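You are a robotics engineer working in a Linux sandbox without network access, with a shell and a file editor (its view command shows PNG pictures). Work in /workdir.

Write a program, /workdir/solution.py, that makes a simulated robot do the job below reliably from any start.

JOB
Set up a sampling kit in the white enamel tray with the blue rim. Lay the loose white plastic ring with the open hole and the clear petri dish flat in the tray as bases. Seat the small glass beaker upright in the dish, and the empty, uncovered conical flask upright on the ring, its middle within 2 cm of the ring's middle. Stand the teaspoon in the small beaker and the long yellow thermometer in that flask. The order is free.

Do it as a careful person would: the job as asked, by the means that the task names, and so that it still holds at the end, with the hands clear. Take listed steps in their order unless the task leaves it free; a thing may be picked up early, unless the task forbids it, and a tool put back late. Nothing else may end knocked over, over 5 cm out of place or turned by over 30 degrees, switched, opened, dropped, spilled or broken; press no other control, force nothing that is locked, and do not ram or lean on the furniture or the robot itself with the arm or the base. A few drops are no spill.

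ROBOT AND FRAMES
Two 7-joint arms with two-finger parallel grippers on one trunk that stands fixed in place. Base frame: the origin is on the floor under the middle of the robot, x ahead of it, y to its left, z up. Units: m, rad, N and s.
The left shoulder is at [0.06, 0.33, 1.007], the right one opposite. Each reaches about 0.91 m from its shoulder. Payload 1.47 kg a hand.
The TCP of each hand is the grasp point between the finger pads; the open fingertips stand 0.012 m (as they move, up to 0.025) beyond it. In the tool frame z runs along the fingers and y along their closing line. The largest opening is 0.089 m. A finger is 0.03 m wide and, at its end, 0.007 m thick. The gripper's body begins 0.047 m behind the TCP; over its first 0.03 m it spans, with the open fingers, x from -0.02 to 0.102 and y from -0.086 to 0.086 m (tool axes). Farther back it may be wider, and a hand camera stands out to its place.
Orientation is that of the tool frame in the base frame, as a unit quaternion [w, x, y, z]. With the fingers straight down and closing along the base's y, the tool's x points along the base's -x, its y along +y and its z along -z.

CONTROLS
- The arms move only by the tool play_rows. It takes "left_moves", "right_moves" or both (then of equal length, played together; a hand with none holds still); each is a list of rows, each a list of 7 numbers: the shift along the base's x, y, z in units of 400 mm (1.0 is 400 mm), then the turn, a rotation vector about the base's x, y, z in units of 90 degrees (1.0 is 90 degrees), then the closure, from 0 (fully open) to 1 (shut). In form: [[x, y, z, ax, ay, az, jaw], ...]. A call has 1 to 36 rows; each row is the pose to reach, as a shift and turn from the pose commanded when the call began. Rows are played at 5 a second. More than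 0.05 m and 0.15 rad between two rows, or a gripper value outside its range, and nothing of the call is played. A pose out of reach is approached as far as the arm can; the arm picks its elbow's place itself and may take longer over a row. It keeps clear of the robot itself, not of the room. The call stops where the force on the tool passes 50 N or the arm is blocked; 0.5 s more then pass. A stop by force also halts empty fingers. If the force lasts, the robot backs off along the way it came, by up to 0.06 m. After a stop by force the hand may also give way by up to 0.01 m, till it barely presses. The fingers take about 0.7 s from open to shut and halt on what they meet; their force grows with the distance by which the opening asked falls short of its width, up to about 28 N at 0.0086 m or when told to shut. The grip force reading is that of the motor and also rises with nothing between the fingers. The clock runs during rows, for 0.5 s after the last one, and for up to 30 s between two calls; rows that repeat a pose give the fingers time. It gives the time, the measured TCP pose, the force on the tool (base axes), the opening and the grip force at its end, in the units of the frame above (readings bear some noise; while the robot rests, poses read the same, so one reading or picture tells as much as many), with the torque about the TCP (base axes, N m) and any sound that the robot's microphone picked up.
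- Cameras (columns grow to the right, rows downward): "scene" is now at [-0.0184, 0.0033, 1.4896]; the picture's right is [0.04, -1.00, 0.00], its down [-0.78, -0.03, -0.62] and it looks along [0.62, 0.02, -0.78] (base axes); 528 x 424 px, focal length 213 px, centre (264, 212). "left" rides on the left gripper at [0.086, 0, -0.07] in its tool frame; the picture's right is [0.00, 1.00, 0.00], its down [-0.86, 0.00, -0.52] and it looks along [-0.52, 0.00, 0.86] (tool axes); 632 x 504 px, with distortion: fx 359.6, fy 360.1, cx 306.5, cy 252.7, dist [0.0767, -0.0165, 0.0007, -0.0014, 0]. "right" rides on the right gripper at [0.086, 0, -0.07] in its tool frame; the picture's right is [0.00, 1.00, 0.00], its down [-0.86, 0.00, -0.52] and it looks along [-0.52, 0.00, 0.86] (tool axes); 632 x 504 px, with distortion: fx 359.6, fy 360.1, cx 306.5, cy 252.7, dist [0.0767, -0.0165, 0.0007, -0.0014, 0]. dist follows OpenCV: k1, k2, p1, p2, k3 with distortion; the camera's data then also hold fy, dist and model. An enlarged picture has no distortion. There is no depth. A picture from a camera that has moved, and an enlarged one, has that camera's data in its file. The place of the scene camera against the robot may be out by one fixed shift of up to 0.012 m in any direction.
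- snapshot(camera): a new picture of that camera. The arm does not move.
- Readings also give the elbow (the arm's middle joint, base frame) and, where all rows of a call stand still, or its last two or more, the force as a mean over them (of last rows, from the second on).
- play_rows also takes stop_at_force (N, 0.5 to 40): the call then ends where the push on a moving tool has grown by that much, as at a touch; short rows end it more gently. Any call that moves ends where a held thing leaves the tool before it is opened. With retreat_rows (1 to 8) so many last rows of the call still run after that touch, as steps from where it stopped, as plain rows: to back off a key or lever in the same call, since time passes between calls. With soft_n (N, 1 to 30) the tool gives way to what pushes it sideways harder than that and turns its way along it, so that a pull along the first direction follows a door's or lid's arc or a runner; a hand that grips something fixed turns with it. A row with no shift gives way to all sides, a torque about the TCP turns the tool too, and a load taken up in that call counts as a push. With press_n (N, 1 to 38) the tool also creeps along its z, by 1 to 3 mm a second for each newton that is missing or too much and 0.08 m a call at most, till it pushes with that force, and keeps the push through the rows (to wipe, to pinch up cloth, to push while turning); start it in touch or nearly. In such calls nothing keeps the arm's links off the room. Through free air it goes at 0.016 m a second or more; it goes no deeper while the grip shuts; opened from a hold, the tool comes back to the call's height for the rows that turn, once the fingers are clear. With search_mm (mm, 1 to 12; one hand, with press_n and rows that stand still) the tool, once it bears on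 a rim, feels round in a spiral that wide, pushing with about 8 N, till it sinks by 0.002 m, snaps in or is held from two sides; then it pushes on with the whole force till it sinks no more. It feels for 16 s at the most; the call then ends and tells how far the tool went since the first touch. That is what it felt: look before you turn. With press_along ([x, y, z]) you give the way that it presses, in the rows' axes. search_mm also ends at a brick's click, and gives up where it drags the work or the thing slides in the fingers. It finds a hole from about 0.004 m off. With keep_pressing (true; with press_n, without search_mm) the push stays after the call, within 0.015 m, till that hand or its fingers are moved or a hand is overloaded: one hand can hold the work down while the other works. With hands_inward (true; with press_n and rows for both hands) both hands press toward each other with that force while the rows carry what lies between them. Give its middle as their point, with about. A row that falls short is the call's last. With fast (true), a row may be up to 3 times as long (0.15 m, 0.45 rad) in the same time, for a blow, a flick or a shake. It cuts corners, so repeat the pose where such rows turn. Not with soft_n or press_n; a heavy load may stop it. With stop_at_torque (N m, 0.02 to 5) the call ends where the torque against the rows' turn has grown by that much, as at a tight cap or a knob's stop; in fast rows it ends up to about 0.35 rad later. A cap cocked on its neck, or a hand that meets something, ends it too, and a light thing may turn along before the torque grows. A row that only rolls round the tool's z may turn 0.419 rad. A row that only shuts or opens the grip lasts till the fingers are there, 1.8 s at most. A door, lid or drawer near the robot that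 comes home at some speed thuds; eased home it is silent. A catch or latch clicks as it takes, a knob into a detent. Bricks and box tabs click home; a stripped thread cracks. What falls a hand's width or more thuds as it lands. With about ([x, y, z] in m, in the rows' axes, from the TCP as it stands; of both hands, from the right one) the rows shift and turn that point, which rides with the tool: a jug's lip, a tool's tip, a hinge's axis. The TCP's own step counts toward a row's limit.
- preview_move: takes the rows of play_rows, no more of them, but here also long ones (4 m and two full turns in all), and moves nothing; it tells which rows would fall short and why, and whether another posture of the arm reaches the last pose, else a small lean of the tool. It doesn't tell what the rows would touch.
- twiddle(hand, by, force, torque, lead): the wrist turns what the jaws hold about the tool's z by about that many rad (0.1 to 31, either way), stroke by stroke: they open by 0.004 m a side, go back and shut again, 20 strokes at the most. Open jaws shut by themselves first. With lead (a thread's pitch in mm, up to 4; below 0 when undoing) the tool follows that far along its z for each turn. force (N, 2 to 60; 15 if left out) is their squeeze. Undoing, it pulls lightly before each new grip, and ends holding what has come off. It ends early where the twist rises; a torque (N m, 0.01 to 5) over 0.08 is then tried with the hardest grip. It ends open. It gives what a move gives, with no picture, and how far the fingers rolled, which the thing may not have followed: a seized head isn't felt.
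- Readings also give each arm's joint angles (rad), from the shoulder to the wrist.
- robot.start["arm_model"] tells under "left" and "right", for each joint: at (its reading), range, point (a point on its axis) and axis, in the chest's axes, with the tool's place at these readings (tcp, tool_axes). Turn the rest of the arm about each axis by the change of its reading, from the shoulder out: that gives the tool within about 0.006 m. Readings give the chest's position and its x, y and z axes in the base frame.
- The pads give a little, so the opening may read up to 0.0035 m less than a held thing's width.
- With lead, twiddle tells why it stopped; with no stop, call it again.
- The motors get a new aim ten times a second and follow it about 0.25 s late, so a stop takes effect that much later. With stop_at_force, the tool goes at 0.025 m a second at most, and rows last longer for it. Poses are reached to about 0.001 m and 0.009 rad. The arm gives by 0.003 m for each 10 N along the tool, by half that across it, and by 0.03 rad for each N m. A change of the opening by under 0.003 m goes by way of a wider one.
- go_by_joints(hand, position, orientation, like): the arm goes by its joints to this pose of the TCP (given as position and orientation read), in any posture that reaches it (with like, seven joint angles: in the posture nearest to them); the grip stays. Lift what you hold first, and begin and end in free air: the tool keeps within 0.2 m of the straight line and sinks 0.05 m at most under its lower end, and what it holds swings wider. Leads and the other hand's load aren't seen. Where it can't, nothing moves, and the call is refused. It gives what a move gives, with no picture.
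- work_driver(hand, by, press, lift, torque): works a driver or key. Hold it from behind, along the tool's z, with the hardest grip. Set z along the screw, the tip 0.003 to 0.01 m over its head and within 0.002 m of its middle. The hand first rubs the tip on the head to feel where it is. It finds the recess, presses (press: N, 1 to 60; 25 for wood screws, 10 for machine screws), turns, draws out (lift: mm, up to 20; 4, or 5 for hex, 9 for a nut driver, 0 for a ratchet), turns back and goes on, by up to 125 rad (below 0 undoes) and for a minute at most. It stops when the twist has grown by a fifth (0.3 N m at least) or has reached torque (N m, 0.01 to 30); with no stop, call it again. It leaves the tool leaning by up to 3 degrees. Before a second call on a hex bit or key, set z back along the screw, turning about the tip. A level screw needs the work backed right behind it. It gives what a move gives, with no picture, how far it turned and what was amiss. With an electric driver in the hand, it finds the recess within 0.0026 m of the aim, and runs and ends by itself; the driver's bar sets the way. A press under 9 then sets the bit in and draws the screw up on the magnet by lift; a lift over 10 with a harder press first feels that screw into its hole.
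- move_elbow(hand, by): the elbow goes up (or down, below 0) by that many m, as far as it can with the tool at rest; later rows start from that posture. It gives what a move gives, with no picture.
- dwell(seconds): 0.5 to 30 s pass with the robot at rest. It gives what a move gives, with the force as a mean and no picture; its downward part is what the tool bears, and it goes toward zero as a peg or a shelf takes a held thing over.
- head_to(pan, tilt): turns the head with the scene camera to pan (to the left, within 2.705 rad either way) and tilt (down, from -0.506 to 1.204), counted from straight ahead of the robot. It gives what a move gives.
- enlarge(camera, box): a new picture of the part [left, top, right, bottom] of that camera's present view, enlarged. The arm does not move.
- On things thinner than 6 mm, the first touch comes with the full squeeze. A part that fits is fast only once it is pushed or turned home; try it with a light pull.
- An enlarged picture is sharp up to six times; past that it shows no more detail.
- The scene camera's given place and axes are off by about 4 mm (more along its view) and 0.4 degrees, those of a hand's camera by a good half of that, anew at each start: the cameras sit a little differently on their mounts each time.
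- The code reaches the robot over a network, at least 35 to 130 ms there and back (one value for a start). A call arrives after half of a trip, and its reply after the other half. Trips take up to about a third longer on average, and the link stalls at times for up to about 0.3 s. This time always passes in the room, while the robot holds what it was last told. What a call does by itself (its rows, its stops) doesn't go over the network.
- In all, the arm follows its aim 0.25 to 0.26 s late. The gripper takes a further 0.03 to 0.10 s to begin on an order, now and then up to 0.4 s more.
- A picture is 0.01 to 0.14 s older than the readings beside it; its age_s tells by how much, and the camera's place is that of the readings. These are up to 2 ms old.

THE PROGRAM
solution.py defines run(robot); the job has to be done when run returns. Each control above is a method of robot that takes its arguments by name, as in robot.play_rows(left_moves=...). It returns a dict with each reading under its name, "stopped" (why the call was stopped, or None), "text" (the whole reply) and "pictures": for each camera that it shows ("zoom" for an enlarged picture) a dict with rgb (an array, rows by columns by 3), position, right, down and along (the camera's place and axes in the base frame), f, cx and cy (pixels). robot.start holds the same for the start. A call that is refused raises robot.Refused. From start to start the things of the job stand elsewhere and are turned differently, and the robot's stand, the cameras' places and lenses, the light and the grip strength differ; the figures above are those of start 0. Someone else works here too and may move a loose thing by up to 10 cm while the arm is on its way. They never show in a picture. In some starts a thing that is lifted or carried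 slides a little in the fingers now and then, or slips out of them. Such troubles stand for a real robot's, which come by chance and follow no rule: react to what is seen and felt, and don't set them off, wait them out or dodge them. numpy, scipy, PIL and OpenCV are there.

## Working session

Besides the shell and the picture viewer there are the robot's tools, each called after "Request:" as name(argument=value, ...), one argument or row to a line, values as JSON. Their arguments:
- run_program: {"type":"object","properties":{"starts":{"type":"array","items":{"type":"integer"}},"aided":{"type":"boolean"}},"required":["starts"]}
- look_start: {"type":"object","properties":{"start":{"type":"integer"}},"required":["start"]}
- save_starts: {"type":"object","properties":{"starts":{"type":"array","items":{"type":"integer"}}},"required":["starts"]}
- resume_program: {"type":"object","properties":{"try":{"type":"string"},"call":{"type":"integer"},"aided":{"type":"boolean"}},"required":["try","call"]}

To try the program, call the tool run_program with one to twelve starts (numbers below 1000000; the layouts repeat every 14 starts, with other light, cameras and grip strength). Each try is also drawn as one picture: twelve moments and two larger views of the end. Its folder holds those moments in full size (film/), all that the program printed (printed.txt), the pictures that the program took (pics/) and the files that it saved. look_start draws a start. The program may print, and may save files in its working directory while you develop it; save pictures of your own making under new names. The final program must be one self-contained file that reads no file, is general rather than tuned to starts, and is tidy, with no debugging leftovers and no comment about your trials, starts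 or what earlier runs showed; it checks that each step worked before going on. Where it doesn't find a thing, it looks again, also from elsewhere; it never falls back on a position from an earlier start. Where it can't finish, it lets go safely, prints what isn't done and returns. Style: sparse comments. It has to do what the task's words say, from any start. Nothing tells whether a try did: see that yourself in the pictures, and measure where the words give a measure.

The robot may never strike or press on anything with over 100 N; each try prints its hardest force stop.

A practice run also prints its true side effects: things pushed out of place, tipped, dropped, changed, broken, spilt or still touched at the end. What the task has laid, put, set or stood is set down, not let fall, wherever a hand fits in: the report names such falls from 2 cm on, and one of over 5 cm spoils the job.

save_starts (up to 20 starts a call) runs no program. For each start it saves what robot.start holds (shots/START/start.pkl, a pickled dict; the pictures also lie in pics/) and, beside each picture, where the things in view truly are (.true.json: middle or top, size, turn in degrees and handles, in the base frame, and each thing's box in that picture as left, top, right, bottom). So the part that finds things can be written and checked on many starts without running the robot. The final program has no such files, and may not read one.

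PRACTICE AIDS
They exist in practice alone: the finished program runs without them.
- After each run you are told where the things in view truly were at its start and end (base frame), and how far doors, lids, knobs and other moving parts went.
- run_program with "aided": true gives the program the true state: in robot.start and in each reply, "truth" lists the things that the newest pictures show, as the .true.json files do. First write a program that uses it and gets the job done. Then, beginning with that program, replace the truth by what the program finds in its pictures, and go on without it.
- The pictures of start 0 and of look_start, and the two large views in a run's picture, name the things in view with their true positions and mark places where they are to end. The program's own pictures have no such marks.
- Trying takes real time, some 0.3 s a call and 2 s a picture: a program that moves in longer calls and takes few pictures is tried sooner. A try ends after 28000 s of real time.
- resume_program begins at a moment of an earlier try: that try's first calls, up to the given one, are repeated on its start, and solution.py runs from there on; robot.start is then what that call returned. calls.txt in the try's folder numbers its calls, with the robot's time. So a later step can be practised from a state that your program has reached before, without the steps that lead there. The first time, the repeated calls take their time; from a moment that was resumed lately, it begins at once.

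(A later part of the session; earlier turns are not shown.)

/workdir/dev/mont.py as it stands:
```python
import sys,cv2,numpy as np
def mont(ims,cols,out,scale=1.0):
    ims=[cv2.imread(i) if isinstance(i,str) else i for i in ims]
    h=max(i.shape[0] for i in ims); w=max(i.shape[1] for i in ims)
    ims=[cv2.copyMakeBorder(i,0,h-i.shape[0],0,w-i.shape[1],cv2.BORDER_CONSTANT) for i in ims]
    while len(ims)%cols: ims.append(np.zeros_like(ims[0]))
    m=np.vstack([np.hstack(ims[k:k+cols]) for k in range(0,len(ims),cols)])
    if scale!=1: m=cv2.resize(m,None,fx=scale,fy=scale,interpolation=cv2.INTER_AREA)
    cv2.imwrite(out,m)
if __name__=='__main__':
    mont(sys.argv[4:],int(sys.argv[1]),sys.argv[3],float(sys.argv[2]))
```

Request:
run_program(
  starts=[0,3],
  aided=true,
)

```text
start 0: the program ran to its end; ended at 57 s after 42 calls; force stops 0; side effects: none; picture: runs/004_start0/film.png
truly, at the start (base frame, m): bath ring middle [0.44, -0.015, 0.856], turned -180.0 degrees; enamel tray top [0.501, 0.26, 0.853], turned -180.0 degrees; petri dish middle [0.575, -0.007, 0.857], turned -166.0 degrees; small beaker middle [0.444, -0.201, 0.898], turned 83.0 degrees; conical flask middle [0.688, -0.168, 0.922], turned -115.0 degrees; teaspoon middle [0.448, 0.14, 0.861], turned -180.0 degrees; lab thermometer middle [0.59, 0.265, 0.859], turned -90.0 degrees
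truly, at the end (base frame, m): bath ring middle [0.44, -0.015, 0.856], turned -180.0 degrees; enamel tray top [0.501, 0.26, 0.853], turned -180.0 degrees; petri dish middle [0.575, -0.007, 0.857], turned -166.0 degrees; small beaker middle [0.444, -0.201, 0.898], turned 83.0 degrees; conical flask middle [0.688, -0.168, 0.922], turned -115.0 degrees; teaspoon middle [0.448, 0.14, 0.861], turned -180.0 degrees; lab thermometer middle [0.59, 0.265, 0.859], turned -90.0 degrees; paper cover middle [0.524, -0.525, 1.009], turned -157.0 degrees; paper cover middle [0.405, -0.604, 1.013], turned -177.0 degrees; paper cover middle [0.627, -0.525, 0.98], turned -177.0 degrees; large water flask middle [0.524, -0.525, 0.938], turned -157.0 degrees; paper cover middle [0.521, -0.655, 1.009], turned -155.0 degrees; large wort flask middle [0.405, -0.604, 0.938], turned -177.0 degrees; enamel tray middle [0.501, 0.26, 0.868], turned -180.0 degrees; small water flask middle [0.627, -0.525, 0.921], turned -177.0 degrees; measuring cylinder middle [0.753, -0.43, 1.026], turned -138.0 degrees
truly, parts that move: eyewash dust cap turns from 0 (shut) to 110 (open) degrees: -0 at the start, -0 to -0 on the way, -0 at the end; eyewash lever turns from 0 (shut) to 16 (open) degrees: 0 at the start, 0 to 0 on the way, 0 at the end; soap pump slides from 0 (shut) to 13 (open) mm: -0 at the start, -0 to -0 on the way, -0 at the end
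0.007 stop None F [-1.0, -0.1, -0.7] open 0.0888 0.2 [] 2.0s
    [1.316, -0.272, -0.78, 2.389, 0.396, 0.218, -0.747] [0.0856, 0.3808, 1.3013]
go left [0.4112 0.14   0.9657] err [-0.      0.0002 -0.0007] 0.005 stop None F [-0.2, 1.0, -0.2] open 0.0888 0.0 [] 1.7s
    [0.26, -0.55, 0.332, 2.717, -0.253, 0.499, 0.784] [-0.0505, 0.3392, 1.2814]
go left [0.448  0.2283 0.9334] err [-0.0013  0.0009  0.0013] 0.004 stop None F [-0.4, -0.1, 0.4] open 0.0888 0.1 [] 3.4s
    [1.403, -1.265, -1.518, 2.463, -0.284, 0.859, -1.386] [0.0666, 0.612, 1.0979]
go left [0.5168 0.265  0.9922] err [ 0.0005 -0.0019 -0.0012] 0.008 stop None F [0.5, -0.2, 1.0] open 0.0888 0.0 [] 2.6s
    [-0.166, -0.417, 0.33, 2.731, -0.084, 0.038, 0.276] [-0.0116, 0.3011, 1.2943]
go left [0.38 0.42 1.2 ] err [0.0008 0.0028 0.0007] 0.006 stop None F [-0.5, 1.0, -0.4] open 0.0888 0.1 [] 2.8s
go right [ 0.412  -0.0385  1.0257] err [0.0046 0.0001 0.0001] 0.002 stop None F [-0.2, -0.2, -0.7] open 0.0886 0.1 [] 3.0s
    [0.192, -0.457, 0.468, 2.473, 0.405, 0.565, -0.311] [-0.0302, -0.3254, 1.2896]
go right [ 0.5821 -0.1867  1.0684] err [-0.0023  0.0002 -0.    ] 0.008 stop None F [-0.8, 0.4, 0.1] open 0.0886 0.0 [] 2.0s
    [-0.141, -0.244, 0.503, 2.532, 0.403, -0.218, -0.202] [0.0398, -0.3004, 1.3031]
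go right [ 0.5269 -0.1964  1.0037] err [-0.0005  0.     -0.002 ] 0.003 stop None F [-0.1, 0.1, 0.8] open 0.0886 0.1 [] 1.4s
    [0.094, 0.257, 0.318, 2.784, 0.236, -1.395, -0.105] [0.1799, -0.301, 1.2763]
go right [ 0.38 -0.36  1.22] err [-0.0012 -0.0001 -0.0004] 0.005 stop None F [-0.3, 0.0, -0.1] open 0.0886 0.0 [] 3.3s
go right [ 0.3788 -0.3601  1.2196] err [-0.001  -0.0011  0.    ] 0.0 stop None F [0.9, 0.2, -0.1] open 0.071 0.0 [] 2.4s
go right [ 0.3778 -0.3612  1.2196] err [-0.0001 -0.0001  0.    ] 0.0 stop None F [0.7, 0.9, 0.2] open 0.0526 0.2 [] 1.1s
go right [ 0.3777 -0.3613  1.2196] err [0. 0. 0.] 0.0 stop None F [-0.3, 0.4, 0.4] open 0.0359 0.0 [] 1.3s
go right [ 0.3777 -0.3613  1.2196] err [0. 0. 0.] 0.002 stop None F [-0.4, 0.2, -1.3] open 0.0184 0.0 [] 1.3s
go right [ 0.3777 -0.3613  1.2196] err [0. 0. 0.] 0.0 stop None F [-1.1, -0.1, -0.2] open 0.008 0.1 [] 1.1s
go right [ 0.3777 -0.3613  1.2196] err [0. 0. 0.] 0.0 stop None F [0.1, 0.6, -0.5] open 0.0 22.5 [] 1.9s
go right [ 0.3777 -0.3613  1.2196] err [0. 0. 0.] 0.0 stop None F [-0.2, -0.4, 0.2] open 0.0446 0.0 [] 1.4s
go right [ 0.3777 -0.3613  1.2196] err [ 0.      0.     -0.0001] 0.0 stop None F [0.6, -0.3, 0.1] open 0.0888 0.0 [] 1.3s

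start 3: the program ran to its end; ended at 49 s after 34 calls; force stops 0; side effects: none; picture: runs/004_start3/film.png
truly, at the start (base frame, m): bath ring middle [0.56, -0.168, 0.856], turned 85.0 degrees; enamel tray top [0.551, 0.3, 0.853], turned 180.0 degrees; petri dish middle [0.642, 0.025, 0.857], turned -67.0 degrees; small beaker middle [0.417, -0.256, 0.898], turned -104.0 degrees; conical flask middle [0.745, -0.205, 0.922], turned 108.0 degrees; teaspoon middle [0.498, 0.18, 0.861], turned 180.0 degrees; lab thermometer middle [0.64, 0.305, 0.859], turned -90.0 degrees; enamel tray middle [0.551, 0.3, 0.868], turned 180.0 degrees
truly, at the end (base frame, m): bath ring middle [0.56, -0.168, 0.856], turned 85.0 degrees; enamel tray top [0.551, 0.3, 0.853], turned 180.0 degrees; petri dish middle [0.642, 0.025, 0.857], turned -67.0 degrees; small beaker middle [0.417, -0.256, 0.898], turned -104.0 degrees; conical flask middle [0.745, -0.205, 0.922], turned 108.0 degrees; teaspoon middle [0.498, 0.18, 0.861], turned 180.0 degrees; lab thermometer middle [0.64, 0.305, 0.859], turned -90.0 degrees; paper cover middle [0.454, -0.604, 1.013], turned -177.0 degrees; paper cover middle [0.574, -0.525, 1.009], turned -157.0 degrees; enamel tray middle [0.551, 0.3, 0.868], turned 180.0 degrees; large water flask middle [0.574, -0.525, 0.938], turned -157.0 degrees; large wort flask middle [0.454, -0.604, 0.938], turned -177.0 degrees; paper cover middle [0.571, -0.655, 1.009], turned -156.0 degrees; paper cover middle [0.677, -0.525, 0.98], turned -177.0 degrees
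truly, parts that move: eyewash dust cap turns from 0 (shut) to 110 (open) degrees: -0 at the start, -0 to -0 on the way, -0 at the end; eyewash lever turns from 0 (shut) to 16 (open) degrees: 0 at the start, 0 to 0 on the way, 0 at the end; tools drawer slides from 0 (shut) to 360 (open) mm: 0 at the start, 0 to 0 on the way, 0 at the end; soap pump slides from 0 (shut) to 13 (open) mm: -0 at the start, -0 to -0 on the way, -0 at the end
0.4, 0.8] open 0.0888 0.1 [] 1.8s
go left [0.4567 0.25   1.1614] err [-0.0005 -0.0004 -0.0001] 0.008 stop None F [0.2, 0.5, -0.2] open 0.0887 0.0 [] 2.3s
    [-0.354, -0.778, 0.422, 2.32, 0.326, 0.935, -0.061] [-0.0928, 0.2484, 1.2484]
go left [0.4763 0.0235 1.1238] err [ 0.0011 -0.003   0.0001] 0.008 stop None F [-0.7, 0.5, 0.3] open 0.0887 0.1 [] 2.1s
    [0.405, -0.391, 0.223, 2.368, 0.956, 0.316, -1.014] [-0.0031, 0.3455, 1.3001]
go left [ 0.3852 -0.2009  1.0234] err [0.0006 0.0045 0.0015] 0.006 stop None F [0.2, -0.1, -0.2] open 0.0887 0.0 [] 2.3s
    [0.333, 0.093, 0.681, 2.162, -0.091, 0.122, 0.024] [0.1144, 0.2779, 1.2943]
go left [ 0.3567 -0.1515  0.9921] err [ 0.0005 -0.0007 -0.0007] 0.008 stop None F [0.4, -0.2, 0.1] open 0.0887 0.0 [] 1.6s
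    [0.442, 0.283, 0.606, 2.56, 0.033, -0.96, -0.173] [0.1577, 0.2478, 1.2766]
go left [0.5888 0.0884 1.0311] err [-0.0014 -0.0031  0.0015] 0.013 stop None F [-1.0, -1.2, -1.0] open 0.0887 0.1 [] 2.2s
    [0.051, 0.316, 0.145, 1.599, -2.431, -0.707, 2.011] [0.1991, 0.3166, 1.2715]
go left [0.4612 0.18   0.9657] err [-0.0008  0.0028 -0.0024] 0.006 stop None F [-0.8, 0.7, -0.4] open 0.0887 0.0 [] 3.1s
    [1.796, 0.929, -1.969, 2.241, -1.988, -0.984, 2.503] [0.0558, 0.1036, 1.1997]
go left [0.498  0.2683 0.9334] err [-0.0003 -0.0003 -0.0004] 0.011 stop None F [0.0, 1.2, -0.7] open 0.0887 0.1 [] 3.4s
    [2.217, -0.892, -2.267, 1.611, -2.737, -1.15, 1.152] [0.2433, 0.5058, 1.1639]
go left [0.5668 0.305  0.9922] err [ 0.0022 -0.0011  0.0021] 0.007 stop None F [-0.6, -0.1, 0.0] open 0.0887 0.1 [] 3.8s
    [1.557, 0.438, -1.876, 2.215, -1.866, -0.557, 1.995] [0.1106, 0.2181, 1.2763]
go left [0.38 0.42 1.2 ] err [-0.0026  0.0017 -0.0015] 0.004 stop None F [-0.2, -0.5, -0.4] open 0.0887 0.1 [] 2.7s
go right [ 0.532  -0.1915  1.0257] err [-0.0008  0.0011 -0.0008] 0.006 stop None F [0.7, -0.3, 0.1] open 0.0888 0.0 [] 2.5s
    [0.44, -0.272, -0.209, 2.339, 0.319, 0.607, -0.698] [0.0391, -0.3503, 1.3035]
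go right [ 0.6391 -0.2237  1.0684] err [-0.0007 -0.003   0.0016] 0.003 stop None F [-0.6, 0.1, 0.9] open 0.0888 0.1 [] 2.1s
    [0.642, -0.068, -0.354, 2.356, 0.518, -0.227, -0.468] [0.0917, -0.324, 1.3032]
go right [ 0.5839 -0.2334  1.0037] err [0.0002 0.     0.0014] 0.009 stop None F [-0.3, 0.4, 0.6] open 0.0888 0.1 [] 1.7s
    [0.902, 0.4, -0.771, 2.644, -0.023, -1.279, 0.278] [0.1808, -0.237, 1.2606]
go right [ 0.38 -0.36  1.22] err [-0.0002 -0.0003 -0.001 ] 0.011 stop None F [-0.3, 0.3, 0.0] open 0.0888 0.0 [] 3.1s
```

```bash
cd /workdir; cat > dev/pk.py <<'EOF'
import pickle,cv2,numpy as np,sys
sys.path.insert(0,'/workdir/dev')
from mont import mont
def load(p):
    return pickle.load(open(p,'rb'))
def bgr(d): return np.ascontiguousarray(d['pic']['rgb'][:,:,::-1])
if __name__=='__main__':
    run=sys.argv[1]
    mont([bgr(load(f'{run}/{n}.pkl')) for n in sys.argv[4:]],int(sys.argv[2]),'/workdir/pics/m.png',float(sys.argv[3]))
EOF
python3 dev/pk.py runs/004_start3 3 0.85 scene r1 r2 l1 l2 bk1 bk2 fl1 fl2; head -24 runs/004_start3/printed.txt | cut -c1-150
```

```text
go left [0.36 0.27 1.24] err [-0.0007  0.0005 -0.0004] 0.003 stop None F [0.0, -0.4, -0.2] open 0.0887 0.0 [] 1.9s
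    [0.435, -0.41, -0.15, 1.625, -0.065, 1.922, -2.34] [0.0012, 0.3654, 1.2943]
go right [ 0.36 -0.27  1.24] err [-0.0015  0.0023 -0.0013] 0.006 stop None F [0.0, -0.3, 0.1] open 0.0888 0.1 [] 1.7s
    [0.915, -0.475, -0.428, 1.627, -0.201, 1.941, -2.161] [0.0198, -0.4182, 1.2887]
go left [0.38 0.42 1.2 ] err [ 0.      0.0003 -0.0005] 0.005 stop None F [-0.2, -0.4, -0.1] open 0.0887 0.0 [] 4.4s
    [-0.382, -0.817, -0.014, 2.225, 0.192, 1.244, -0.407] [-0.1045, 0.264, 1.2492]
go right [ 0.38 -0.36  1.22] err [ 0.0015 -0.0011  0.0017] 0.005 stop None F [0.1, 0.0, 0.0] open 0.0888 0.0 [] 5.3s
    [0.017, -0.836, -0.08, 2.171, -0.031, 1.281, -0.054] [-0.121, -0.3335, 1.2417]
go right [ 0.486  -0.1613  1.1813] err [ 0.0018 -0.0015 -0.0021] 0.004 stop None F [0.0, 0.2, 0.0] open 0.0888 0.0 [] 2.1s
    [0.098, -0.511, 0.253, 2.152, 0.019, 0.871, 0.18] [-0.039, -0.3258, 1.2853]
go right [ 0.4815 -0.1684  1.1368] err [-0.0018 -0.0006 -0.0004] 0.008 stop None F [0.3, -0.2, -0.7] open 0.0888 0.0 [] 1.8s
    [0.414, -0.654, -0.063, 2.534, 0.243, 0.407, -0.365] [-0.0656, -0.387, 1.2701]
go right [ 0.38 -0.36  1.22] err [0.0007 0.0031 0.0016] 0.012 stop None F [0.5, 0.4, 0.8] open 0.0888 0.1 [] 1.8s
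go left [0.4567 0.25   1.1614] err [-0.0005 -0.0004 -0.0001] 0.008 stop None F [0.2, 0.5, -0.2] open 0.0887 0.0 [] 2.3s
    [-0.354, -0.778, 0.422, 2.32, 0.326, 0.935, -0.061] [-0.0928, 0.2484, 1.2484]
go left [0.4763 0.0235 1.1238] err [ 0.0011 -0.003   0.0001] 0.008 stop None F [-0.7, 0.5, 0.3] open 0.0887 0.1 [] 2.1s
    [0.405, -0.391, 0.223, 2.368, 0.956, 0.316, -1.014] [-0.0031, 0.3455, 1.3001]
go left [ 0.3852 -0.2009  1.0234] err [0.0006 0.0045 0.0015] 0.006 stop None F [0.2, -0.1, -0.2] open 0.0887 0.0 [] 2.3s
    [0.333, 0.093, 0.681, 2.162, -0.091, 0.122, 0.024] [0.1144, 0.2779, 1.2943]
go left [ 0.3567 -0.1515  0.9921] err [ 0.0005 -0.0007 -0.0007] 0.008 stop None F [0.4, -0.2, 0.1] open 0.0887 0.0 [] 1.6s
    [0.442, 0.283, 0.606, 2.56, 0.033, -0.96, -0.173] [0.1577, 0.2478, 1.2766]
go left [0.5888 0.0884 1.0311] err [-0.0014 -0.0031  0.0015] 0.013 stop None F [-1.0, -1.2, -1.0] open 0.0887 0.1 [] 2.2s
    [0.051, 0.316, 0.145, 1.599, -2.431, -0.707, 2.011] [0.1991, 0.3166, 1.2715]
go left [0.4612 0.18   0.9657] err [-0.0008  0.0028 -0.0024] 0.006 stop None F [-0.8, 0.7, -0.4] open 0.0887 0.0 [] 3.1s
```

View /workdir/pics/m.png

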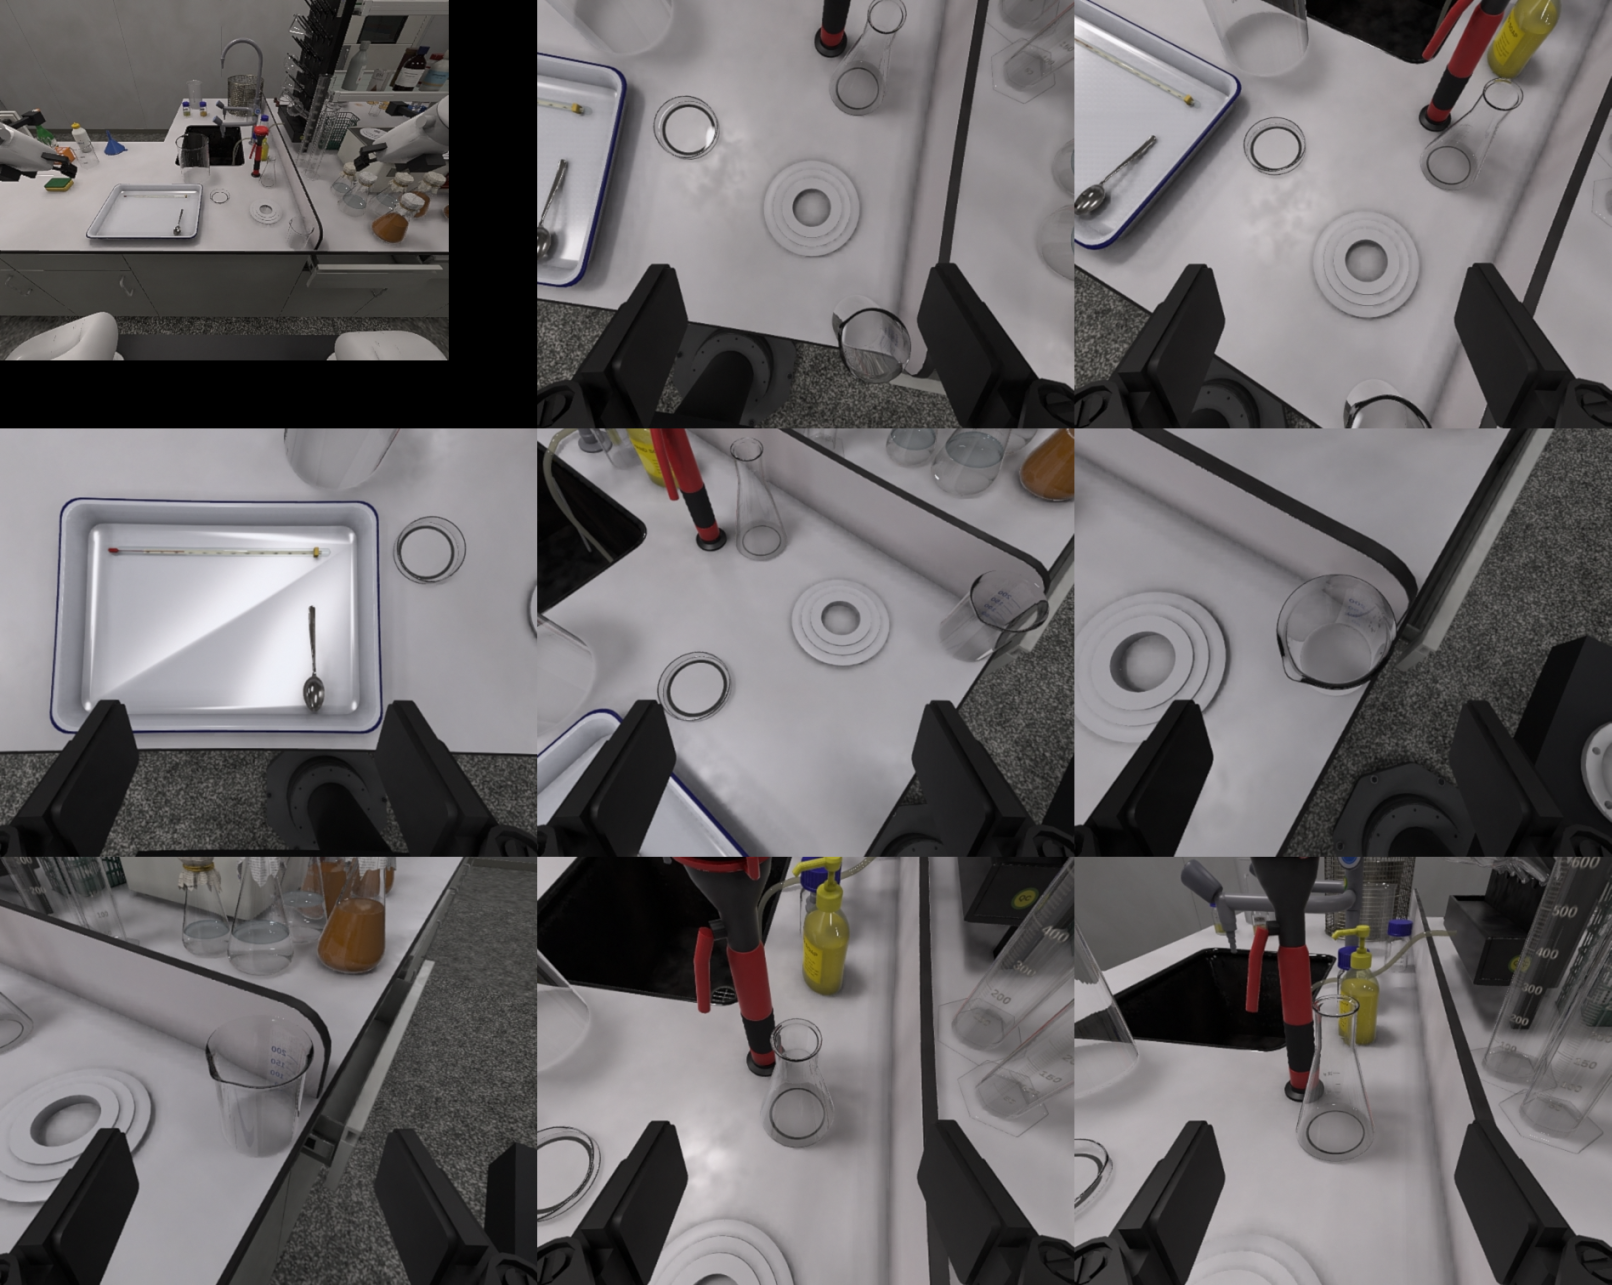

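```bash
cd /workdir; cat > dev/geo.py <<'EOF'
import numpy as np,cv2,pickle,sys
sys.path.insert(0,'/workdir/dev')
from pk import load,bgr
from mont import mont
def proj(pic,P):
    d=np.asarray(P,float)-pic['position']
    z=d@pic['along']; x=d@pic['right']/z; y=d@pic['down']/z
    if 'dist' in pic:
        k1,k2,p1,p2,k3=pic['dist']; r2=x*x+y*y; g=1+r2*(k1+r2*(k2+r2*k3))
        x,y=x*g+2*p1*x*y+p2*(r2+2*x*x),y*g+p1*(r2+2*y*y)+2*p2*x*y
    return np.stack([pic['cx']+pic['f']*x,pic['cy']+pic.get('fy',pic['f'])*y],-1)
def ray(pic,uv):
    uv=np.asarray(uv,float).reshape(-1,1,2)
    K=np.array([[pic['f'],0,pic['cx']],[0,pic.get('fy',pic['f']),pic['cy']],[0,0,1]])
    n=cv2.undistortPoints(uv,K,np.asarray(pic.get('dist',np.zeros(5)),float)).reshape(-1,2)
    return n[:,:1]*pic['right']+n[:,1:]*pic['down']+pic['along']
def onz(pic,uv,z):
    r=ray(pic,uv); return pic['position']+r*((z-pic['position'][2])/r[:,2:])
def warp(pic,o,ex,ey,w,h,res):
    u=np.arange(-w,w+1e-9,res); v=np.arange(h,-h-1e-9,-res)
    P=np.asarray(o)+u[None,:,None]*np.asarray(ex)+v[:,None,None]*np.asarray(ey)
    m=proj(pic,P).astype(np.float32)
    return cv2.remap(pic['rgb'][:,:,::-1],m[...,0],m[...,1],cv2.INTER_CUBIC)
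def grid(im,w,h,res,step=0.01):
    im=im.copy()
    for k in range(-int(w/step),int(w/step)+1):
        x=int(round((k*step+w)/res)); cv2.line(im,(x,0),(x,8 if k%5 else 20),(0,0,255),1)
        for j in range(-int(h/step),int(h/step)+1):
            y=int(round((h-j*step)/res)); cv2.circle(im,(x,y),2 if (k==0 or j==0) else 1,(0,0,255) if k%5==0 and j%5==0 else (255,0,0),-1)
    return im
EOF
cat > dev/t1.py <<'EOF'
from geo import *
ims=[]
for run,n,name in [('004_start0','fl2','conical flask'),('004_start0','bk2','small beaker'),('003_start0','dish_side','petri dish'),('003_start0','ring_side','bath ring')]:
    d=load(f'/workdir/runs/{run}/{n}.pkl'); pic=d['pic']; c=np.array([*d['truth'][name]['centre'][:2],0.85+0.07])
    v=c-pic['position']; v[2]=0; v/=np.linalg.norm(v); ex=np.cross(v,[0,0,1])
    ims.append(grid(warp(pic,c,ex,[0,0,1],0.075,0.1,0.0004),0.075,0.1,0.0004))
for run,n,name,z in [('004_start0','fl1','conical flask',0.85),('004_start0','bk1','small beaker',0.946),('003_start0','dish_obl','petri dish',0.85),('003_start0','ring_top','bath ring',0.863)]:
    d=load(f'/workdir/runs/{run}/{n}.pkl'); pic=d['pic']; c=np.array([*d['truth'][name]['centre'][:2],z])
    ims.append(grid(warp(pic,c,[0,-1,0],[1,0,0],0.075,0.075,0.0004),0.075,0.075,0.0004))
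mont(ims,4,'/workdir/pics/m.png')
EOF
cd dev; python3 t1.py
```

```text
(no output)
```

View /workdir/pics/m.png

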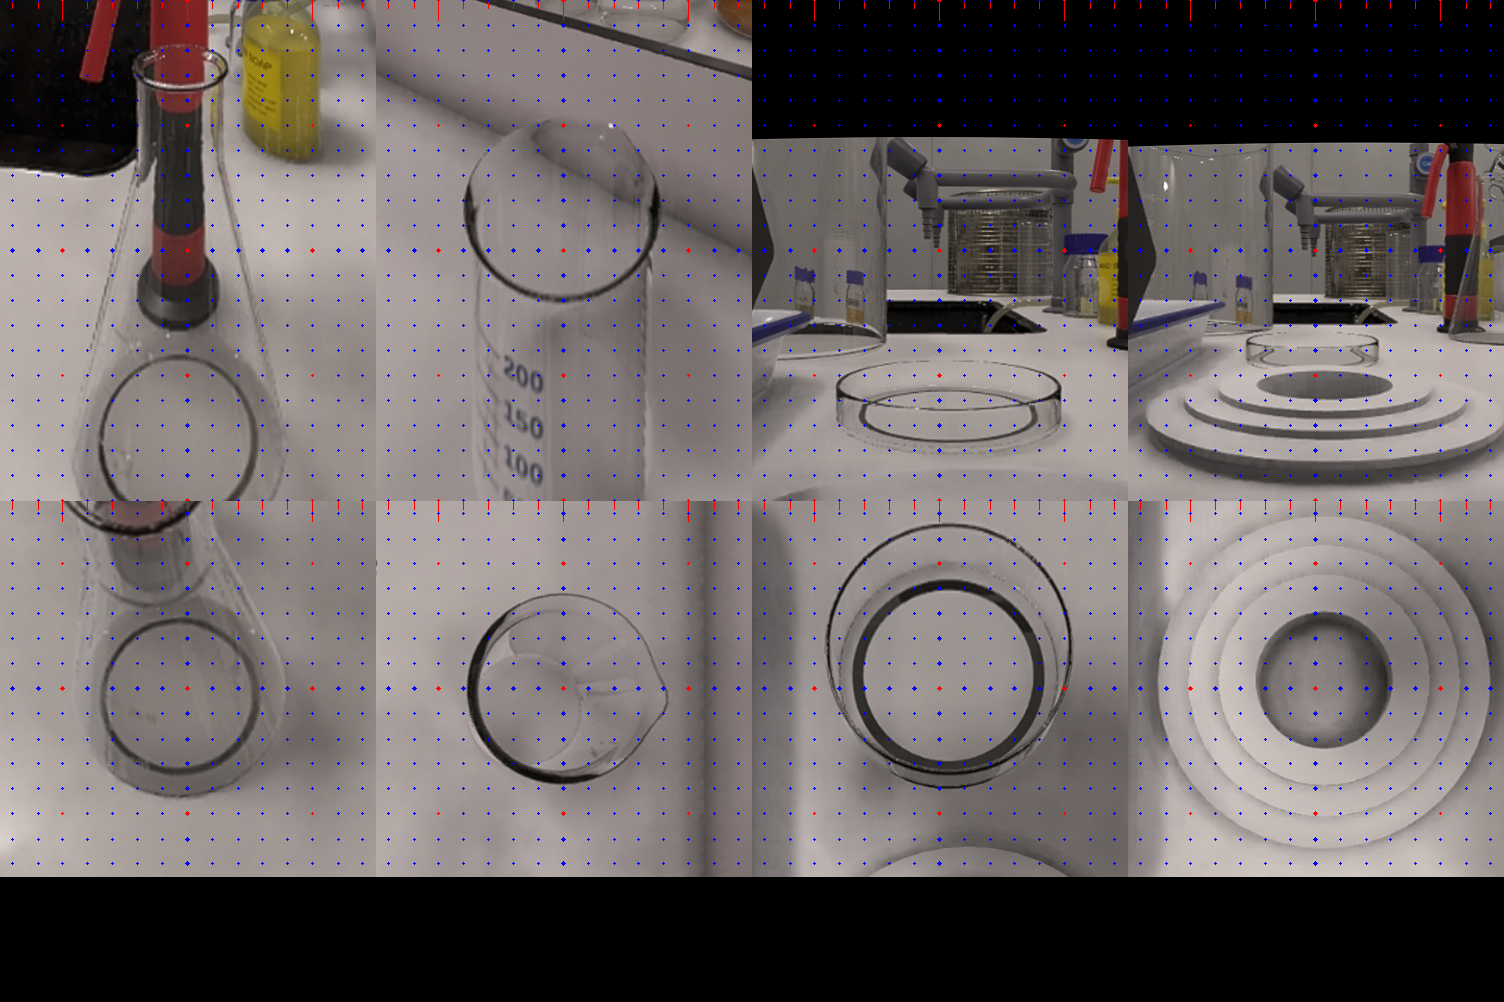

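```bash
cd /workdir/dev; cat > t2.py <<'EOF'
from geo import *
ims=[]
run='004_start3'
for n in ['l2','r1']:
    d=load(f'/workdir/runs/{run}/{n}.pkl'); pic=d['pic']
    for z in [0.85,0.95]:
        ims.append(grid(warp(pic,[0.6,-0.25,z],[0,-1,0],[1,0,0],0.15,0.28,0.0008),0.15,0.28,0.0008,0.05))
mont(ims,4,'/workdir/pics/m.png')
ims=[]
d=load(f'/workdir/runs/{run}/fl2.pkl'); pic=d['pic']
ims.append(grid(warp(pic,[0.8,-0.15,1.0],[0,-1,0],[0,0,1],0.1,0.17,0.0007),0.1,0.17,0.0007,0.05))
d=load(f'/workdir/runs/004_start0/sp1.pkl'); pic=d['pic']
ims.append(grid(warp(pic,[0.448,0.14,0.858],[0,-1,0],[1,0,0],0.03,0.09,0.0003),0.03,0.09,0.0003))
d=load(f'/workdir/runs/004_start0/sp2.pkl'); pic=d['pic']
ims.append(grid(warp(pic,[0.448,0.14,0.86],[0,0,1],[1,0,0],0.03,0.09,0.0003),0.03,0.09,0.0003))
d=load(f'/workdir/runs/004_start0/th1.pkl'); pic=d['pic']
ims.append(grid(warp(pic,[0.59,0.265,0.858],[1,0,0],[0,1,0],0.03,0.17,0.0005),0.03,0.17,0.0005))
d=load(f'/workdir/runs/004_start0/l1.pkl'); pic=d['pic']
ims.append(grid(warp(pic,[0.501,0.26,0.884],[1,0,0],[0,1,0],0.15,0.21,0.0007),0.15,0.21,0.0007))
h=max(i.shape[0] for i in ims)
cv2.imwrite('/workdir/pics/m2.png',np.hstack([cv2.copyMakeBorder(i,0,h-i.shape[0],0,4,0) for i in ims]))
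EOF
python3 t2.py
```

```text
(no output)
```

View /workdir/pics/m.png

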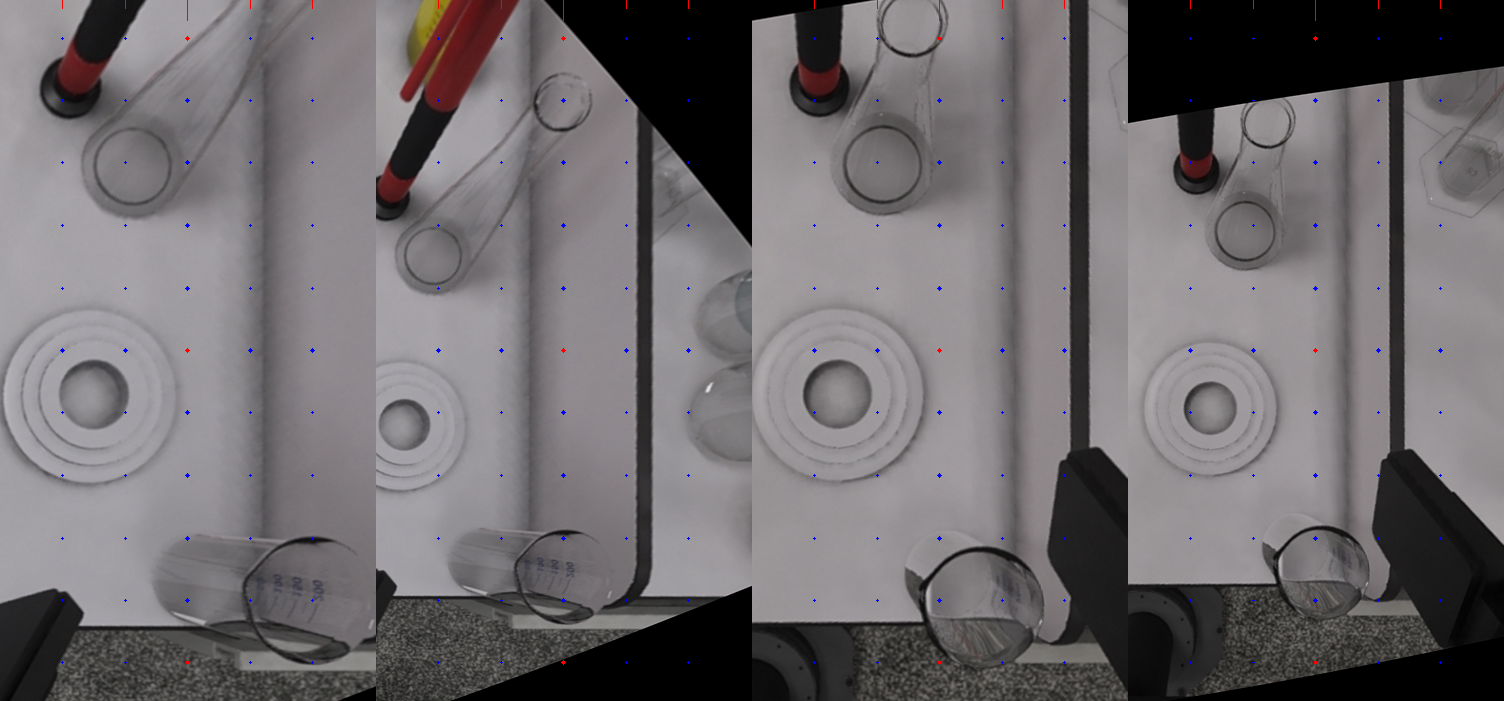

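View /workdir/pics/m2.png

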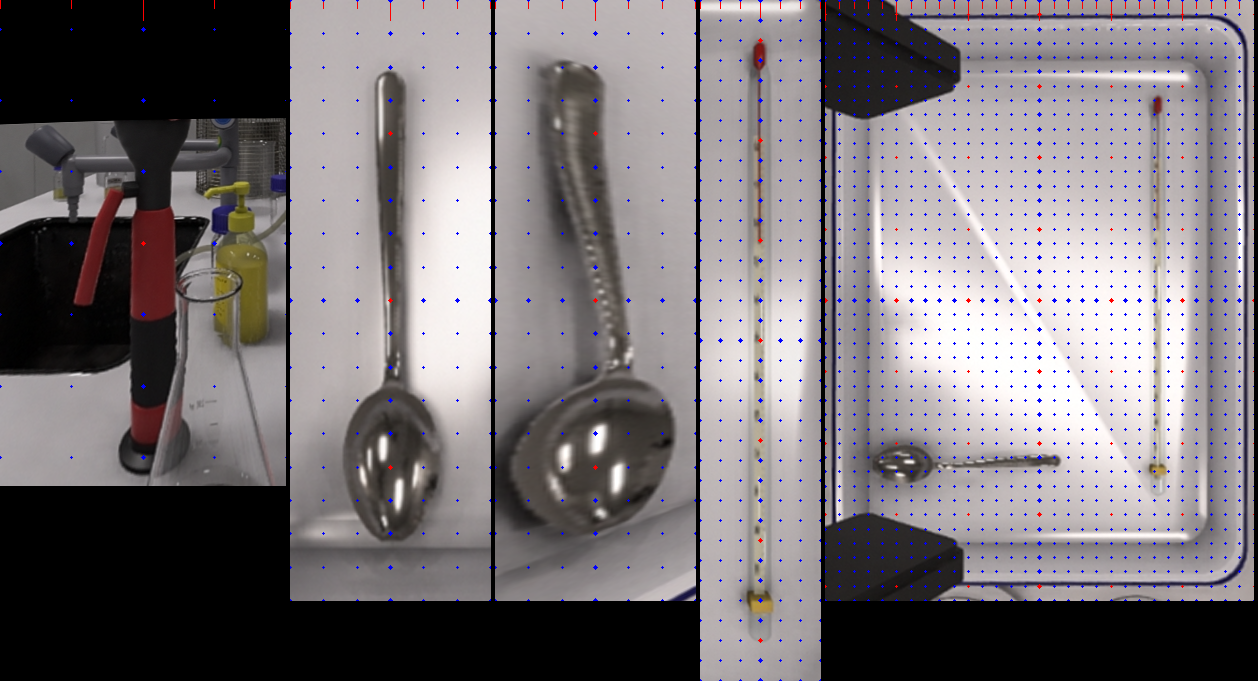

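```bash
cd /workdir/dev; cat > kin.py <<'EOF'
import numpy as np,pickle
from scipy.spatial.transform import Rotation as Rot
def rod(a,t):
    K=np.array([[0,-a[2],a[1]],[a[2],0,-a[0]],[-a[1],a[0],0]])
    return np.eye(3)+np.sin(t)*K+(1-np.cos(t))*K@K
def logR(R): return Rot.from_matrix(R).as_rotvec()
class Kin:
    def __init__(s,m,chest):
        s.at=np.array(m['at']); s.rng=np.array(m['range']); s.pt=np.array(m['point'])+chest
        s.ax=np.array(m['axis']); s.ax/=np.linalg.norm(s.ax,axis=1)[:,None]
        s.tcp=np.array(m['tcp'])+chest; s.R=np.array(m['tool_axes']).T
    def fk(s,q):
        R=np.eye(3); t=np.zeros(3); P=np.zeros((7,3)); A=np.zeros((7,3))
        for i in range(7):
            P[i]=R@s.pt[i]+t; A[i]=R@s.ax[i]
            R=R@rod(s.ax[i],q[i]-s.at[i]); t=P[i]-R@s.pt[i]
        return R@s.tcp+t,R@s.R,P,A
    def ik(s,q,p,R,n=8,w=None):
        q=q.copy()
        for _ in range(n):
            p0,R0,P,A=s.fk(q)
            e=np.r_[p-p0,0.3*logR(R@R0.T)]
            if np.linalg.norm(e)<2e-4: break
            J=np.vstack([np.cross(A,p0-P).T,0.3*A.T])
            W=np.ones(7) if w is None else w
            q=np.clip(q+W*(J.T@np.linalg.solve((J*W)@J.T+1e-4*np.eye(6),e)),s.rng[:,0],s.rng[:,1])
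        return q,np.linalg.norm(e)
    def follow(s,q,p,R,**k):
        p0,R0,_,_=s.fk(q); w=logR(R@R0.T)
        n=int(max(1,np.linalg.norm(p-p0)/0.02,np.linalg.norm(w)/0.07))
        for i in range(1,n+1):
            q,e=s.ik(q,p0+(p-p0)*i/n,Rot.from_rotvec(w*i/n).as_matrix()@R0,**k)
        return q,e
def kins(start=0):
    d=pickle.load(open(f'/workdir/shots/{start}/start.pkl','rb'))
    return {h:Kin(d['arm_model'][h],np.array(d['chest position'])) for h in ('left','right')}
if __name__=='__main__':
    import re
    np.set_printoptions(precision=2,suppress=True,linewidth=150)
    for s in (0,3):
        K=kins(s); q={h:K[h].at.copy() for h in K}
        L=open(f'/workdir/runs/004_start{s}/printed.txt').read().split('\n')
        for a,b in zip(L,L[1:]):
            if not a.startswith('go'): continue
            h=a.split()[1]
            if not b.startswith('   '): q[h]=None; continue
            qn=np.array(eval(b.strip().split('] [')[0]+']'))
            if q[h] is not None:
                p,R,P,_=K[h].fk(qn)
                qq,e=K[h].follow(q[h],p,R)
                print(h,qn,qq-qn,np.round(K[h].fk(qq)[2][3]-P[3],3))
            q[h]=qn
EOF
python3 kin.py
```

```text
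left [ 0.57 -0.42 -0.24  1.62 -0.1   1.93 -2.31] [ 0. -0. -0. -0. -0.  0.  0.] [ 0.  0. -0.]
right [ 0.64 -0.43 -0.28  1.62 -0.12  1.93 -2.27] [ 0. -0. -0. -0. -0.  0.  0.] [ 0. -0. -0.]
left [-0.27 -0.81 -0.07  2.22  0.12  1.24 -0.34] [-0.01  0.    0.01  0.    0.01  0.   -0.01] [ 0. -0.  0.]
right [-0.19 -0.83  0.02  2.17  0.1   1.29 -0.17] [-0.01 -0.    0.    0.    0.01  0.   -0.01] [ 0.  0. -0.]
right [-0.11 -0.56  0.4   2.15  0.17  0.89  0.07] [-0.02 -0.    0.01 -0.    0.01  0.   -0.01] [-0.  0. -0.]
right [ 0.25 -0.64  0.09  2.52  0.46  0.42 -0.51] [-0.   -0.    0.   -0.    0.01  0.   -0.  ] [-0.  0. -0.]
left [-0.25 -0.75  0.36  2.33  0.23  0.91  0.02] [ 0.01  0.   -0.01  0.   -0.01 -0.    0.01] [0. 0. 0.]
left [ 0.58 -0.4   0.06  2.39  0.81  0.29 -0.9 ] [-0.02 -0.    0.02 -0.    0.02  0.01 -0.01] [-0. -0. -0.]
left [ 0.62 -0.01  0.35  2.24  0.5   0.14 -0.55] [-0.01 -0.    0.01  0.    0.    0.   -0.  ] [-0. -0.  0.]
left [ 2.71 -0.77 -1.66  2.66  0.21 -0.97 -0.87] [-2.1   0.63  1.94 -0.2   2.6   1.48 -1.99] [-0.21 -0.06  0.09]
left [ 1.32 -0.27 -0.78  2.39  0.4   0.22 -0.75] [-0.03  0.01  0.03 -0.    0.04  0.   -0.03] [-0. -0.  0.]
left [ 0.26 -0.55  0.33  2.72 -0.25  0.5   0.78] [ 0.  0. -0. -0. -0.  0.  0.] [0. 0. 0.]
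left [ 1.4  -1.26 -1.52  2.46 -0.28  0.86 -1.39] [ 0.   -0.01 -0.   -0.   -0.01  0.    0.01] [ 0.  0. -0.]
left [-0.17 -0.42  0.33  2.73 -0.08  0.04  0.28] [ 0.01  0.   -0.01 -0.   -0.02  0.    0.01] [0. 0. 0.]
right [-0.14 -0.24  0.5   2.53  0.4  -0.22 -0.2 ] [ 0.01  0.   -0.   -0.    0.02 -0.   -0.02] [ 0. -0.  0.]
right [ 0.09  0.26  0.32  2.78  0.24 -1.4  -0.1 ] [-0.02  0.    0.02 -0.    0.   -0.   -0.01] [ 0. -0. -0.]
left [ 0.43 -0.41 -0.15  1.62 -0.07  1.92 -2.34] [ 0. -0. -0.  0. -0.  0.  0.] [ 0.  0. -0.]
right [ 0.92 -0.47 -0.43  1.63 -0.2   1.94 -2.16] [ 0.02 -0.   -0.01 -0.   -0.01  0.    0.01] [ 0. -0. -0.]
left [-0.38 -0.82 -0.01  2.23  0.19  1.24 -0.41] [-0.01 -0.    0.    0.    0.01  0.   -0.  ] [ 0. -0. -0.]
right [ 0.02 -0.84 -0.08  2.17 -0.03  1.28 -0.05] [-0. -0.  0.  0.  0. -0. -0.] [-0.  0. -0.]
right [ 0.1  -0.51  0.25  2.15  0.02  0.87  0.18] [-0. -0.  0.  0.  0.  0. -0.] [-0.  0. -0.]
right [ 0.41 -0.65 -0.06  2.53  0.24  0.41 -0.36] [-0.  0.  0. -0.  0.  0. -0.] [-0.  0.  0.]
left [-0.35 -0.78  0.42  2.32  0.33  0.94 -0.06] [ 0.01  0.   -0.    0.   -0.01 -0.    0.01] [-0.  0.  0.]
left [ 0.41 -0.39  0.22  2.37  0.96  0.32 -1.01] [ 0.01  0.   -0.    0.   -0.   -0.    0.  ] [0. 0. 0.]
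left [ 0.33  0.09  0.68  2.16 -0.09  0.12  0.02] [-0.03  0.    0.03 -0.   -0.02  0.    0.01] [ 0.  0. -0.]
left [ 0.44  0.28  0.61  2.56  0.03 -0.96 -0.17] [ 0.02 -0.   -0.02  0.   -0.    0.    0.01] [-0. -0.  0.]
left [ 0.05  0.32  0.14  1.6  -2.43 -0.71  2.01] [-0.02  0.    0.02 -0.   -0.01  0.    0.01] [ 0.  0. -0.]
left [ 1.8   0.93 -1.97  2.24 -1.99 -0.98  2.5 ] [-2.91 -1.39  3.24 -0.1  -0.63  0.33  0.55] [-0.    0.1   0.08]
left [ 2.22 -0.89 -2.27  1.61 -2.74 -1.15  1.15] [ 0.    0.   -0.01  0.    0.01 -0.   -0.01] [ 0. -0.  0.]
left [ 1.56  0.44 -1.88  2.21 -1.87 -0.56  2.  ] [-1.73 -0.47  2.16 -0.16 -1.19  0.23  1.06] [-0.01  0.1   0.02]
right [ 0.64 -0.07 -0.35  2.36  0.52 -0.23 -0.47] [ 0.01  0.   -0.   -0.    0.02  0.   -0.02] [ 0.  0. -0.]
right [ 0.9   0.4  -0.77  2.64 -0.02 -1.28  0.28] [-0.03 -0.01  0.04  0.    0.    0.   -0.02] [ 0. -0.  0.]
```

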